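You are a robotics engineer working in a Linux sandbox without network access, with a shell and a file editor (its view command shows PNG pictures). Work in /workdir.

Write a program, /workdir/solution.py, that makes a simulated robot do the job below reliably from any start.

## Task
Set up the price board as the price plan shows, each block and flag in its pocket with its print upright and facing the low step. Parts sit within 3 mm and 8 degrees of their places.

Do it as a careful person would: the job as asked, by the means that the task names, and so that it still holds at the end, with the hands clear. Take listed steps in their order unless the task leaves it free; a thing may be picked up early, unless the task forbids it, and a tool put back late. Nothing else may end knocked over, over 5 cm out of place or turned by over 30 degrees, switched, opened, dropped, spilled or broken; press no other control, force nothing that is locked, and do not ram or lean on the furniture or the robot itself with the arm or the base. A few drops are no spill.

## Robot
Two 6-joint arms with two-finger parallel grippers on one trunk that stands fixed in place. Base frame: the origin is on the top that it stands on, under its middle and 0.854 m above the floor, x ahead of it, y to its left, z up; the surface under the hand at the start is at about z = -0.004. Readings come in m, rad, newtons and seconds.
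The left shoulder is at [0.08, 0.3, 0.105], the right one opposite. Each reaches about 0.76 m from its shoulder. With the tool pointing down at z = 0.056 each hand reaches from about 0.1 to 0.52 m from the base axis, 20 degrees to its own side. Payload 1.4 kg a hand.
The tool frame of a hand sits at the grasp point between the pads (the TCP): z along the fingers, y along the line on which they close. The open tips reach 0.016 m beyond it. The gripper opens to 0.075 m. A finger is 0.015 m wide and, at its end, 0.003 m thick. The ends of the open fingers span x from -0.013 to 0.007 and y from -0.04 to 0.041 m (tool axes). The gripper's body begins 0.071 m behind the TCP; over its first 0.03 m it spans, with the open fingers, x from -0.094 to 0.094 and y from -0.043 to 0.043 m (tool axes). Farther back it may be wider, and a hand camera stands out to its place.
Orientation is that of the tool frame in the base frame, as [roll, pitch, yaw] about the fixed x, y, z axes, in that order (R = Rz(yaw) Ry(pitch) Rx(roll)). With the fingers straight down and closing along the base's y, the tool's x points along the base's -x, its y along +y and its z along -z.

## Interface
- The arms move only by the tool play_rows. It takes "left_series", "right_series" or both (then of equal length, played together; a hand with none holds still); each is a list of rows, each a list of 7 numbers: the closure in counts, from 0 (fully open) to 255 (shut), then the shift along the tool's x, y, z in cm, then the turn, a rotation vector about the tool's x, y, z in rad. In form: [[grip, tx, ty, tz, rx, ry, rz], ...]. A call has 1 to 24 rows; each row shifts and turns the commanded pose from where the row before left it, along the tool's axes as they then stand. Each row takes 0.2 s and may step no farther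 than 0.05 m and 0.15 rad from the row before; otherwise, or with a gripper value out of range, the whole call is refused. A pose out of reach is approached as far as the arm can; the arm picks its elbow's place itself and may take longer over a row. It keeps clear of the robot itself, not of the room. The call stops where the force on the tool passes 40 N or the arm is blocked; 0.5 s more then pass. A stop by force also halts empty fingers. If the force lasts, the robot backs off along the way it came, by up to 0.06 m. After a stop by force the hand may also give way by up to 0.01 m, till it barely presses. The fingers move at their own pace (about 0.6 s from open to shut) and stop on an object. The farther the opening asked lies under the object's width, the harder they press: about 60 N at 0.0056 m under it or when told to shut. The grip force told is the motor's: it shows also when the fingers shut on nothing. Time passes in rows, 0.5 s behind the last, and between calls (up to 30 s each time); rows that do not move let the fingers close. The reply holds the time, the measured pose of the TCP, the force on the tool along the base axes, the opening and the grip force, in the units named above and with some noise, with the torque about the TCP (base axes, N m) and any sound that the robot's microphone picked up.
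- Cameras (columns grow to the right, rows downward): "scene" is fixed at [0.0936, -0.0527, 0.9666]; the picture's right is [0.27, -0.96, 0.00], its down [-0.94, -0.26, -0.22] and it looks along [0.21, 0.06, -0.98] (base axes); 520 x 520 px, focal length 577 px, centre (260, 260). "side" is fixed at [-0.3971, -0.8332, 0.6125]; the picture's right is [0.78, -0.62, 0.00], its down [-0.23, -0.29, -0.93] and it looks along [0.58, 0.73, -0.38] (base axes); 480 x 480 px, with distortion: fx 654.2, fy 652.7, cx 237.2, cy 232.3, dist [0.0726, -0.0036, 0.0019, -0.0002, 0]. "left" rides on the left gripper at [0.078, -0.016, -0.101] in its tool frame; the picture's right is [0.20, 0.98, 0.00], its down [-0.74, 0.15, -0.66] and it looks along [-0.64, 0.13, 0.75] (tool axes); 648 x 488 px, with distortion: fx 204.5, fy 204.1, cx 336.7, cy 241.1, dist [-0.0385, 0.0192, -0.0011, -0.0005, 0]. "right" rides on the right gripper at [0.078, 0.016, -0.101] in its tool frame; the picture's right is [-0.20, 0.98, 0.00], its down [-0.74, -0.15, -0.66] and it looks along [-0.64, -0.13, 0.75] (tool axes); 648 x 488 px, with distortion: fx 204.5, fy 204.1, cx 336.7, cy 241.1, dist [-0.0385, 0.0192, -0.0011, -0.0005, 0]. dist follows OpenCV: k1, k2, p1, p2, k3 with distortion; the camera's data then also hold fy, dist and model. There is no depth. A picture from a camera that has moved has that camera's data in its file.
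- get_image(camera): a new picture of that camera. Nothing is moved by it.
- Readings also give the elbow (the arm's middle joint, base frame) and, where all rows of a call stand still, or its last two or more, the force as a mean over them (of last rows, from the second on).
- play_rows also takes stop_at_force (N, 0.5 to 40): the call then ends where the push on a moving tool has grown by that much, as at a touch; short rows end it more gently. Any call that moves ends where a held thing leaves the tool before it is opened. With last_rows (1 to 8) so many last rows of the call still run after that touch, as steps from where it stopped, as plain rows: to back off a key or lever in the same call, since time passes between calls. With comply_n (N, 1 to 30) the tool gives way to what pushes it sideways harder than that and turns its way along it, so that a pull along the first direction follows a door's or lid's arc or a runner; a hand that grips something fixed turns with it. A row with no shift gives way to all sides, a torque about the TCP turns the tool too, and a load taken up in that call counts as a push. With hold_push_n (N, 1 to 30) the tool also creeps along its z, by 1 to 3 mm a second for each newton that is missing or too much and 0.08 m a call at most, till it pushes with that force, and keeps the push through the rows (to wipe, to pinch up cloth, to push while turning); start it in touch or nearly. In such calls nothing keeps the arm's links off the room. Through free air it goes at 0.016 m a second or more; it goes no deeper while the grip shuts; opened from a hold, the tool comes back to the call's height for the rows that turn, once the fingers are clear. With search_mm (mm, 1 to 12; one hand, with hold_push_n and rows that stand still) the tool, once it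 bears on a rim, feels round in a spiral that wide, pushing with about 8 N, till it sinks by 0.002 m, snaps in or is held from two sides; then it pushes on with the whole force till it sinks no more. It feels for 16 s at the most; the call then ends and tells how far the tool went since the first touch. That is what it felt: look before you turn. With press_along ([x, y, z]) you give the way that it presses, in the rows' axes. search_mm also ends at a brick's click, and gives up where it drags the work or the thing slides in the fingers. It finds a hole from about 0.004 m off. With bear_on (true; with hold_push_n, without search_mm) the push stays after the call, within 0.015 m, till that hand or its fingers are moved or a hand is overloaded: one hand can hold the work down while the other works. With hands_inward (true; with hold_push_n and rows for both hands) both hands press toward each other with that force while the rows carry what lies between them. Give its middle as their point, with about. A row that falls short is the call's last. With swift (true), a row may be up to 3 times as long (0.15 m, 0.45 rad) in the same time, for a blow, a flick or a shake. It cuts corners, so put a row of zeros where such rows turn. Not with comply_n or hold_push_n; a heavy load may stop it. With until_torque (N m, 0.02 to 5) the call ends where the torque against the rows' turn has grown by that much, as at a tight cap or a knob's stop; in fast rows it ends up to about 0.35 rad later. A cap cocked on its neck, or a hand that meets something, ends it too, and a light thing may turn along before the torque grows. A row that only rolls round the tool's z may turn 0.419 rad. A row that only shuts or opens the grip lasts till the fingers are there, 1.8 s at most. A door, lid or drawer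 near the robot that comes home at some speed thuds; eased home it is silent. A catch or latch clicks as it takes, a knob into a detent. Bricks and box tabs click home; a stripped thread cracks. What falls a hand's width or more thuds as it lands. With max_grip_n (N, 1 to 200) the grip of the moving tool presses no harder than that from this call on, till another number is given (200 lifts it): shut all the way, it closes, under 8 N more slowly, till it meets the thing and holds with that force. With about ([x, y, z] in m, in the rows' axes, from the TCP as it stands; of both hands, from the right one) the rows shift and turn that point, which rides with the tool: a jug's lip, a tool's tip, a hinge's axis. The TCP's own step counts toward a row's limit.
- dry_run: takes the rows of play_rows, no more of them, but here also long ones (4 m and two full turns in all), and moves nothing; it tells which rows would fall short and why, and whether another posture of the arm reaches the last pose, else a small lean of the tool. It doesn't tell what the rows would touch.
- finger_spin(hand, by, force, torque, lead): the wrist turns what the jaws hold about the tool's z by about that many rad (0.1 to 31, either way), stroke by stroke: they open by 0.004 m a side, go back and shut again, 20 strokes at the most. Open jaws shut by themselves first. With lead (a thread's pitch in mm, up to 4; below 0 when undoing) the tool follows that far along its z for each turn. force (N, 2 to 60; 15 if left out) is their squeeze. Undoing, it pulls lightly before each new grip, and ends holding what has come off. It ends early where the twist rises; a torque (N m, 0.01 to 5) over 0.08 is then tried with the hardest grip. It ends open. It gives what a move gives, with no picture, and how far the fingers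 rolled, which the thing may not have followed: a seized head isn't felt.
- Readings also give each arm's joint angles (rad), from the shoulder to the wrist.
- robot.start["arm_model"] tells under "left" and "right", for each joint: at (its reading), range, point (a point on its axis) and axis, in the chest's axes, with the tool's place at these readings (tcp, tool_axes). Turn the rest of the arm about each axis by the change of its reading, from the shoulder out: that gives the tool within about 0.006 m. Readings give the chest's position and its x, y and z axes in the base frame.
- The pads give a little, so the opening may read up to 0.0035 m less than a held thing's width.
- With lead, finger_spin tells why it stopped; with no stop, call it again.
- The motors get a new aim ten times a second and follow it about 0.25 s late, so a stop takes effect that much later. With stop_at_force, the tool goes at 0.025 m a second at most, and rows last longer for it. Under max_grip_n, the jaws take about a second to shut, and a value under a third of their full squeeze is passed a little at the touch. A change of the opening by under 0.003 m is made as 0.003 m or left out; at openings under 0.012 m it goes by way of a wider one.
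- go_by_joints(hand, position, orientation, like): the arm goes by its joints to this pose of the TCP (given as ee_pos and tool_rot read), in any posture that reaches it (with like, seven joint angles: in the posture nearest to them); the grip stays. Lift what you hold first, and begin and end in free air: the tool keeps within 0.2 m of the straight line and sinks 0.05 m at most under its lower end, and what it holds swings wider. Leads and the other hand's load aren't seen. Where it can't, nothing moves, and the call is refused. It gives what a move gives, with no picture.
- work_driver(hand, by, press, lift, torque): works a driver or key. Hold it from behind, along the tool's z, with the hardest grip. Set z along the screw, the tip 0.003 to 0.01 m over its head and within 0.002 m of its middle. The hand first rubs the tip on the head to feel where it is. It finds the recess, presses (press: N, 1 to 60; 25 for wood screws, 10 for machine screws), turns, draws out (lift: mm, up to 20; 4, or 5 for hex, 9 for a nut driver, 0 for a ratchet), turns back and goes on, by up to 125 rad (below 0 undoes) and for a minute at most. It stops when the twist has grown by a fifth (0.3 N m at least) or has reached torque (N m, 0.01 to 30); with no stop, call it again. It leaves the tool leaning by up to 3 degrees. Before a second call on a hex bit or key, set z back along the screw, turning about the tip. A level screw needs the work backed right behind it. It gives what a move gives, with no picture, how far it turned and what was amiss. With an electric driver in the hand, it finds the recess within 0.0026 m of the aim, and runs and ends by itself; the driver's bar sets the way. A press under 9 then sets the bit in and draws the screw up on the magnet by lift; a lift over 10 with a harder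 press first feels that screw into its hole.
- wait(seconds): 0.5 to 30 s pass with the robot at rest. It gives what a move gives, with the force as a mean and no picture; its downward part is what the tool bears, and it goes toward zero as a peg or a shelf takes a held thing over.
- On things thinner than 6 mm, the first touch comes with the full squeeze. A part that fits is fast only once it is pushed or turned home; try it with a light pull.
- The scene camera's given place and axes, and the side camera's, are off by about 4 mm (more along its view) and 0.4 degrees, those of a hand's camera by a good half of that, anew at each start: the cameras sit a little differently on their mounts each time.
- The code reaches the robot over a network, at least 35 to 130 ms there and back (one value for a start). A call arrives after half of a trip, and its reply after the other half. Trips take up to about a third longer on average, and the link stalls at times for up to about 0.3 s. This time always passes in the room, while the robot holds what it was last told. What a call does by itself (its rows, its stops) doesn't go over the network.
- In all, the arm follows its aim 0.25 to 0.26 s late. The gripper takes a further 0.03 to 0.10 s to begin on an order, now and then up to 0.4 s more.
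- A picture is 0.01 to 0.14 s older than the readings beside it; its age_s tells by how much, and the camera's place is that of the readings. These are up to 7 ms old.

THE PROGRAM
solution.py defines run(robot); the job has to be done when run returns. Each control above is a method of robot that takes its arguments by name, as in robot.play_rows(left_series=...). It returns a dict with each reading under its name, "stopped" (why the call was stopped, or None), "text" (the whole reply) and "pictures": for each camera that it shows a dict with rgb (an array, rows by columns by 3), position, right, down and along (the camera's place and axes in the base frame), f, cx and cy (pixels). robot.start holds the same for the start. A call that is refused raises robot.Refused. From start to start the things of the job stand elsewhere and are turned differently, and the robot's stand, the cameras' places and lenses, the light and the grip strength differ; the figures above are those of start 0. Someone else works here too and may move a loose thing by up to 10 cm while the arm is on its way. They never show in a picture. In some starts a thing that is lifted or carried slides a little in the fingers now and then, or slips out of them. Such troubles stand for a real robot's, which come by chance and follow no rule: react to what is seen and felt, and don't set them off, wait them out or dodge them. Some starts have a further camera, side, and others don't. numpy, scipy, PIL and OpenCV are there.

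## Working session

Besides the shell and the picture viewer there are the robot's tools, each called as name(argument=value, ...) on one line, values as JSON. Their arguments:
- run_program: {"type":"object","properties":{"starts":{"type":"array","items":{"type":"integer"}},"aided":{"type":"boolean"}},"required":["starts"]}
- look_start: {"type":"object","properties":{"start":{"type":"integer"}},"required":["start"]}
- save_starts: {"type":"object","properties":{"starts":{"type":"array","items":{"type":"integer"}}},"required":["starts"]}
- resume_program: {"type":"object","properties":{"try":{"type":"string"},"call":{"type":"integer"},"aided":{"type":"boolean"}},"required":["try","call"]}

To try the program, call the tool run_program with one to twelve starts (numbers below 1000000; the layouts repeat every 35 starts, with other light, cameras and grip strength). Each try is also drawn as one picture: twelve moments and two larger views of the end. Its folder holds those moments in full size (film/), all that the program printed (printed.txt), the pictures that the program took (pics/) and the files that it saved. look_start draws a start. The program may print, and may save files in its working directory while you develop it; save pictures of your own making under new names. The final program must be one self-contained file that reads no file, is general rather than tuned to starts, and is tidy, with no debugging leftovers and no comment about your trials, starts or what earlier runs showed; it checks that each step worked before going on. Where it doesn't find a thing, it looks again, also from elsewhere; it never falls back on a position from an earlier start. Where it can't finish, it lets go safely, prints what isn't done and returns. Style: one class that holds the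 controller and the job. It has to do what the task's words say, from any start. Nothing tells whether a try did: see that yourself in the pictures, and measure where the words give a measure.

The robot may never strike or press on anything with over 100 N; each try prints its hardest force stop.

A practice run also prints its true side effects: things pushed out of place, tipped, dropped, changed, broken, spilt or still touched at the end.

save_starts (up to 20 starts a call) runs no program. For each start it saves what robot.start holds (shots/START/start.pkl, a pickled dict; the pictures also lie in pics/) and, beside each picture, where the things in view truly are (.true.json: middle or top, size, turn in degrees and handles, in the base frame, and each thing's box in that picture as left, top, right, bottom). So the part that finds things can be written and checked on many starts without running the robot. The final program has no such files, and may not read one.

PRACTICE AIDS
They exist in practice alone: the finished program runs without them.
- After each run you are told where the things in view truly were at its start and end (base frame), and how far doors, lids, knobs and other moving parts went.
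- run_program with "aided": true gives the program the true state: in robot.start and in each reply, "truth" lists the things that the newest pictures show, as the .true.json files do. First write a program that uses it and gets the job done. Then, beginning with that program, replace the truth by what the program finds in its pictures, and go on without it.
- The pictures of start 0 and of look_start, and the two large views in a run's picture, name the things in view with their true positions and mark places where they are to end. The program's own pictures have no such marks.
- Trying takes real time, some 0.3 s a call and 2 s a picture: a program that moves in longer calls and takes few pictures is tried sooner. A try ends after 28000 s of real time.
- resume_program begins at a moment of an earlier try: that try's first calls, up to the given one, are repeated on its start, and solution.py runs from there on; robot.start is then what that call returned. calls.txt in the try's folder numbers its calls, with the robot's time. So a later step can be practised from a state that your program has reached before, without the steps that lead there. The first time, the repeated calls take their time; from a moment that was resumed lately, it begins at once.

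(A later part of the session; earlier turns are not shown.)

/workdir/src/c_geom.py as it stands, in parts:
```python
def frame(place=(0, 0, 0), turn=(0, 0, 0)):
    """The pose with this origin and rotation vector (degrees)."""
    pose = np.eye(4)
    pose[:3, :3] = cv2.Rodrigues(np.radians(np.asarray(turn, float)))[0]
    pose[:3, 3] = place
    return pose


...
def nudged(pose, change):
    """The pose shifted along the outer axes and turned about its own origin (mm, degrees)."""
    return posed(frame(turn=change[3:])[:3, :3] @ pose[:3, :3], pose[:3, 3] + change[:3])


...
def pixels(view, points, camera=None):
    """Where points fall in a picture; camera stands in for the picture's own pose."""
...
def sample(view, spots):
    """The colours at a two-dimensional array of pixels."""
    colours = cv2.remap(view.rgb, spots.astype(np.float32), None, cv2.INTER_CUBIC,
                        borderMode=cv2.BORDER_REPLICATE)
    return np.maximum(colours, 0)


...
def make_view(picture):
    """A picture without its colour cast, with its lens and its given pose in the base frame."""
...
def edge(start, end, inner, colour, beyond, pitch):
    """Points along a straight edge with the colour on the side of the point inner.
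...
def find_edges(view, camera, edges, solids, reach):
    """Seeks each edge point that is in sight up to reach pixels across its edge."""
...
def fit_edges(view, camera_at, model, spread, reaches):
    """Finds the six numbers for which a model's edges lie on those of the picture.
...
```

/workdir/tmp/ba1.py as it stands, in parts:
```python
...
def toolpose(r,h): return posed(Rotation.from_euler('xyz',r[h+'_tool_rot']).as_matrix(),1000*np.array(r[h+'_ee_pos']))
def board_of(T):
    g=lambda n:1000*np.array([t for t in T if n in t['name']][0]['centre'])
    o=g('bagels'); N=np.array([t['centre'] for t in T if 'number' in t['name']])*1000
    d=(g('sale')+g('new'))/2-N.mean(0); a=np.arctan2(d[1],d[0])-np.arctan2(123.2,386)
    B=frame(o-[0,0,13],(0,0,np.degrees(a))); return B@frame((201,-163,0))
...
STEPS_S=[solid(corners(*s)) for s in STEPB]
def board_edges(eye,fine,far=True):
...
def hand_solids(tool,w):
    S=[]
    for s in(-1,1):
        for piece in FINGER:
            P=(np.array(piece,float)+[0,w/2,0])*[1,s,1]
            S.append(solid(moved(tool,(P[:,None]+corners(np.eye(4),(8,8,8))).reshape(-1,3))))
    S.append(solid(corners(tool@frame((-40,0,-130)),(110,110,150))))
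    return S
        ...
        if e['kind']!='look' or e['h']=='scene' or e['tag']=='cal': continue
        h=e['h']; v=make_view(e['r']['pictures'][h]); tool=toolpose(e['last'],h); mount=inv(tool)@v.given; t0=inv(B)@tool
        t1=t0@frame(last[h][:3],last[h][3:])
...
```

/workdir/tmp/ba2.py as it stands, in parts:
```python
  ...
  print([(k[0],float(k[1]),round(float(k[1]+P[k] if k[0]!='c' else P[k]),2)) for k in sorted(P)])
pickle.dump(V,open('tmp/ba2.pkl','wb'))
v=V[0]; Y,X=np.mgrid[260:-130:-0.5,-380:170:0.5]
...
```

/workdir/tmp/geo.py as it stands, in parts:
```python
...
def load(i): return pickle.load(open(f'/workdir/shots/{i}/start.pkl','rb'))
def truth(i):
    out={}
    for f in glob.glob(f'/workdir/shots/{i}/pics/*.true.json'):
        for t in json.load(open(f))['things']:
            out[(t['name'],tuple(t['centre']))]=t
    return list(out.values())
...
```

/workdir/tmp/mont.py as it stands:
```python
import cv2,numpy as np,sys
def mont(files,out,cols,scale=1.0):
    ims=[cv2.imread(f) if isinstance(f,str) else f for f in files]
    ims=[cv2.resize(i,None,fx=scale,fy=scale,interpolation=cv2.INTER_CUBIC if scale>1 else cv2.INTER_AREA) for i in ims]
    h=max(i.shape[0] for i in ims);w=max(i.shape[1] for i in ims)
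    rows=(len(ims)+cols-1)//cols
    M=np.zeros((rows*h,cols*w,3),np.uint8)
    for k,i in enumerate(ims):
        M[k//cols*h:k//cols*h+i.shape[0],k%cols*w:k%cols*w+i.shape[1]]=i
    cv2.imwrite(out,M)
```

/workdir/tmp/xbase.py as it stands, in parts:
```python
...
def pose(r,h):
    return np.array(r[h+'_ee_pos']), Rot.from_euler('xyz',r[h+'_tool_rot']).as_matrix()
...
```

View /workdir/tmp/m0.png

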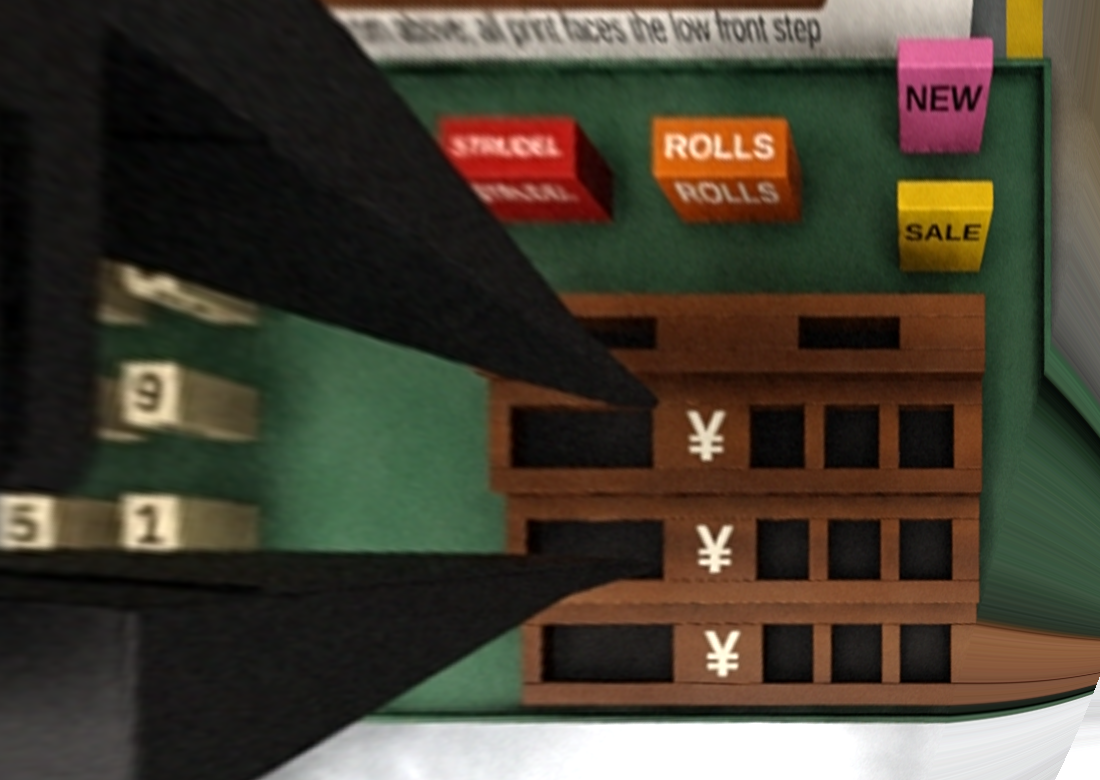

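```bash
cd /workdir; rm -f tmp/m0.png; cat > tmp/ba3.py <<'E'
from ba1 import *
from scipy.optimize import least_squares
V=pickle.load(open('tmp/ba2.pkl','rb'))
for i in range(0,35):
    st=geo.load(i); v=make_view(st['pictures']['scene']); c=inv(board_of(geo.truth(i)))@v.given
    at=lambda x:frame(x[:3],x[3:])@c
    x,q,n=fit_edges(v,at,lambda cam,r:(board_edges(cam[:3,3],r<5,True),STEPS_S),[10,10,5,.3,.3,1],(10,5,3,2))
    v.pose=at(x); v.mount=None; V.append(v)
def line_fit(name,mk,x0,colour,beyond,cond,reaches=(8,4,2.5)):
    x=np.array(x0,float)
    for reach in reaches:
        F=[]
        for v in V:
            if not cond(v): continue
            E=mk(x,colour,beyond)
            f=find_edges(v,v.pose,E,([] if 'floor' in name else STEPS_S)+(hand_solids(v.pose@inv(v.mount),40) if v.mount is not None else []),reach)
            if f is not None: F.append((v,f))
        ax=mk.axis
        def res(d):
            D=np.zeros(3);D[ax]=d[0];D[2]=d[1]
            return np.concatenate([((pixels(v,f.points+D)-f.spots)*f.normal).sum(1)[f.weight>0] for v,f in F])
        s=least_squares(res,[0,0],loss='cauchy',f_scale=reach/8); x+=s.x
    print(name,x,np.median(abs(s.fun)).round(2),len(s.fun))
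def L(axis,a,b,inner):
    def mk(x,c,by):
        P=np.zeros((2,3));P[:,axis]=x[0];P[:,1-axis]=a,b;P[:,2]=x[1]; I=P.mean(0);I[axis]+=inner*50
        return edge(*P,I,c,by,4)
    mk.axis=axis; return mk
hand=lambda v:v.mount is not None
line_fit('right top',L(0,-90,220,-1),[146,3],'green','other',lambda v:v.pose[0,3]<140)
line_fit('right foot',L(0,-90,220,-1),[146,-6],'green','other',lambda v:v.pose[0,3]>150)
line_fit('front top',L(1,-340,140,1),[-100,3],'green','other',lambda v:v.pose[1,3]>-95)
line_fit('front foot',L(1,-340,140,1),[-100,-6],'green','other',lambda v:v.pose[1,3]<-105)
line_fit('back top',L(1,-340,140,-1),[231,3],'green','other',lambda v:v.pose[1,3]<220)
line_fit('left top',L(0,-90,220,1),[-345,3],'green','other',lambda v:not hand(v))
# floor edges: far wall of name pocket
ims=[]
v=V[0]
for v,c in((V[5],(-96.8,-64,18)),(V[1],(6.2,32,34)),(V[8],(29.2,72,42)),(V[21],(-70.8,72,42))):
    Z,Y=np.mgrid[5:-20:-0.1,-18:18:0.1]
    im=sample(v,pixels(v,np.stack([0*Y,Y,Z],-1)+c))[...,::-1]; im=(255*np.clip(im/120,0,1)**0.6).astype('uint8'); im[::50,::10]=255; ims.append(im)
mont(ims,'tmp/m0.png',4)
E
python3 tmp/ba3.py
```

```text
right top [145.09   3.59] 0.39 3403
right foot [144.62   4.45] 0.19 866
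front top [-100.67    4.58] 0.25 2578
front foot [-100.81   -5.52] 0.09 3829
back top [229.38   4.21] 0.24 7020
left top [-355.28    4.98] 0.35 2599
```

View /workdir/tmp/m0.png

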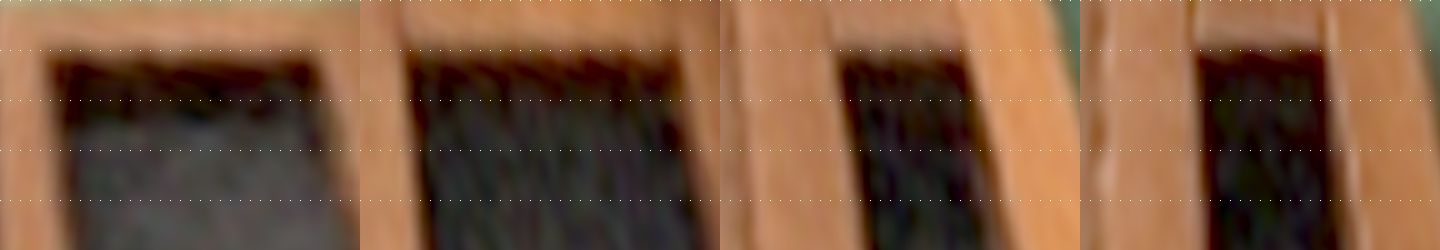

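```bash
cd /workdir; rm -f tmp/m0.png; cat > tmp/ba4.py <<'E'
from ba1 import *
from scipy.optimize import least_squares
V=pickle.load(open('tmp/ba2.pkl','rb'))
TB=frame((105,-64.4,0))
for v in V: v.pose=TB@v.pose
S=[]
for i in (0,5,7,13,31,9):
    st=geo.load(i); v=make_view(st['pictures']['scene']); c=inv(board_of(geo.truth(i)))@v.given
    at=lambda x:frame(x[:3],x[3:])@c
    x,q,n=fit_edges(v,at,lambda cam,r:(board_edges(cam[:3,3],r<5,True),STEPS_S),[10,10,3,.2,.2,1],(10,5,3,2))
    v.pose=TB@at(x); S.append(v)
def warp(v,y0,lean,res=1):
    Ss,X=np.mgrid[330:-10:-res,-260:260:res]; a=np.radians(lean)
    return sample(v,pixels(v,np.stack([X,y0+Ss*np.sin(a),Ss*np.cos(a)],-1)))
best=[]
for y0 in range(160,190,3):
    for lean in range(14,36,2):
        a=cv2.GaussianBlur(warp(S[1],y0,lean,2),(0,0),1.5)[100:160,90:230]; b=cv2.GaussianBlur(warp(V[13],y0,lean,2),(0,0),1.5)[100:160,90:230]
        m=b.max(2)>60; best.append((np.corrcoef(a[m].ravel(),b[m].ravel())[0,1],y0,lean))
print(sorted(best)[-4:]); _,y0,lean=max(best)
ims=[warp(v,y0,lean) for v in (S[1],S[4],V[13])]
def face(v,c,u,w,W,H,res=0.2):
    B,A=np.mgrid[H/2:-H/2:-res,-W/2:W/2:res]; return sample(v,pixels(v,np.array(c)+A[...,None]*u+B[...,None]*w))
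v=V[8]; ex,ey,ez=np.eye(3); o=np.array([105-201,-64.4+163.5,0])
row=np.zeros((340,1560,3))
x=0
for f in [face(v,o+(190,1.5,26),ex,ey,70,36),face(v,o+(190,-11.5,13),ex,ez,70,36),face(v,o+(290,24,19),ex,ez,50,48),face(S[1],o+(-65,-50,26),ex,ey,32,36),face(S[1],o+(-65,-63,13),ex,ez,32,36),face(S[2],o+(-65,-109,26),ex,ey,32,36)]:
    row[:f.shape[0],x:x+f.shape[1]]=f; x+=f.shape[1]
cv2.imwrite('tmp/m0.png',np.clip(np.vstack([np.hstack(ims),row])[...,::-1],0,255).astype('uint8'))
E
python3 tmp/ba4.py
```

```text
[(np.float64(0.7483404214241759), 184, 26), (np.float64(0.7484740725731833), 187, 24), (np.float64(0.7522577668169682), 184, 28), (np.float64(0.7542584636173899), 187, 26)]
```

View /workdir/tmp/m0.png

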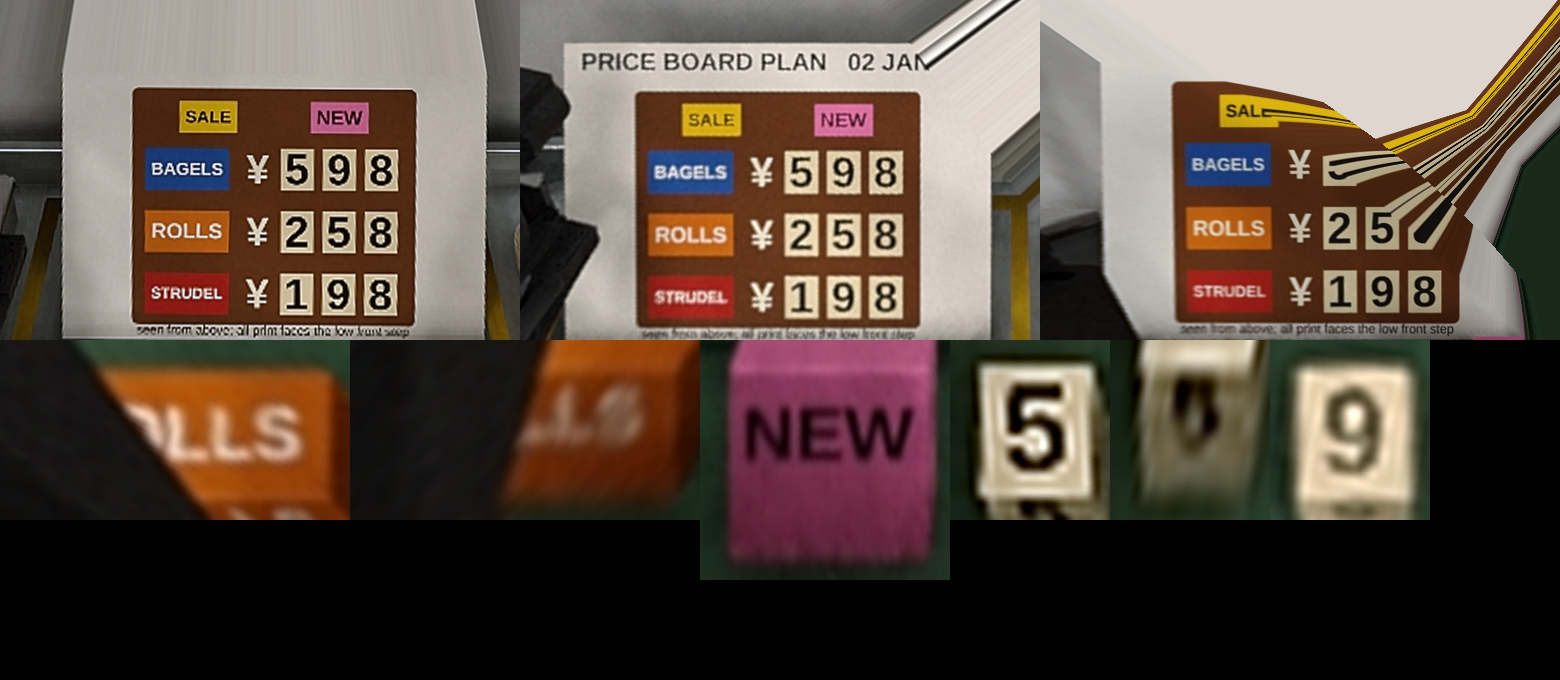

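```bash
cd /workdir; cat > tmp/fing2.py <<'E'
from ba1 import *
from scipy.optimize import least_squares
COLOURS['any']=(0,999,-1,2,20)
V=[]
for i in range(40):
    st=geo.load(i)
    for h in('left','right'):
        v=make_view(st['pictures'][h]); v.pose=inv(toolpose(st,h))@v.given; v.w=st[h+'_gripper_width']*1000; v.d=np.zeros(3); V.append(v)
def chain(g): return np.array([(7,g[0],-45),(7,g[1],-13),(7,g[2],-9),(7,g[3],g[8]),(7,0,g[8]),(g[4],0,g[8]),(g[5],g[9],-5),(g[6],g[7],-25)])
def model(g,w):
    E=[];idx=[]
    for s in(-1,1):
        P=(chain(g)+[0,w/2,0])*[1,s,1]; mid=np.array([3,s*(w/2+3),-10])
        for k in(0,2,3,4,5,6):
            n=max(2,int(norm(P[k+1]-P[k])/2)); 
            for t in (np.linspace(.1,.9,n) if k!=3 else [.5]*3):
                p=P[k]+t*(P[k+1]-P[k]); E.append((p,(P[k+1]-P[k])/norm(P[k+1]-P[k]),2*p-mid,'any','darker')); idx.append((s,k,t))
    return E,idx
g=np.array([20,7,6,2,-3,-22,-45,1,16,0.])
for reach in (7,3,2):
    F=[]
    for v in V:
        E,idx=model(g,v.w)
        x,q,n=fit_edges(v,lambda x:nudged(v.pose,x),lambda c,r:(E,[]),[3,3,3,.01,.01,.01],(10,5,reach))
        cam=nudged(v.pose,x); f=find_edges(v,cam,E,[],reach); v.d=x[:3]; v.q=q
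        if q>0.4 and len(f.points)==len(E): F.append((v,f,np.array(idx)))
    m=np.mean([v.d for v,_,_ in F],0); print(len(F),'mean',m,'std',np.std([v.d for v,_,_ in F],0),np.mean([v.q for v in V]))
    def res(g2):
        C=chain(g2);out=[(g2-g)*.3]
        for v,f,I in F:
            k=I[:,1].astype(int); P=(C[k]+I[:,2:]*(C[k+1]-C[k])+[0,v.w/2,0]); P[:,1]*=I[:,0]
            out.append(((pixels(v,P,frame(v.d-m)@v.pose)-f.spots)*f.normal).sum(1)*f.weight)
        return np.concatenate(out)
    s=least_squares(res,g,loss='cauchy',f_scale=.5); g=s.x; print(g,np.median(abs(s.fun[s.fun!=0])))
E
python3 tmp/fing2.py
```

```text
80 mean [-0.88  0.09  0.21] std [2.08 1.34 2.42] 0.697396592473655
[ 21.1    7.82   6.76   2.43  -5.21 -19.89 -39.06   1.41  15.1   -0.38] 0.2455832138359728
80 mean [ 0.06  0.09 -0.29] std [2.15 1.35 2.64] 0.898187797655722
[ 21.17   7.83   6.79   2.48  -5.26 -21.24 -40.78   1.69  15.23  -0.1 ] 0.16382346021810185
80 mean [ 0.02  0.09 -0.06] std [2.16 1.35 2.65] 0.9053851050175389
[ 21.17   7.83   6.8    2.48  -5.35 -21.92 -41.05   1.74  15.22   0.07] 0.15681775546357066
```

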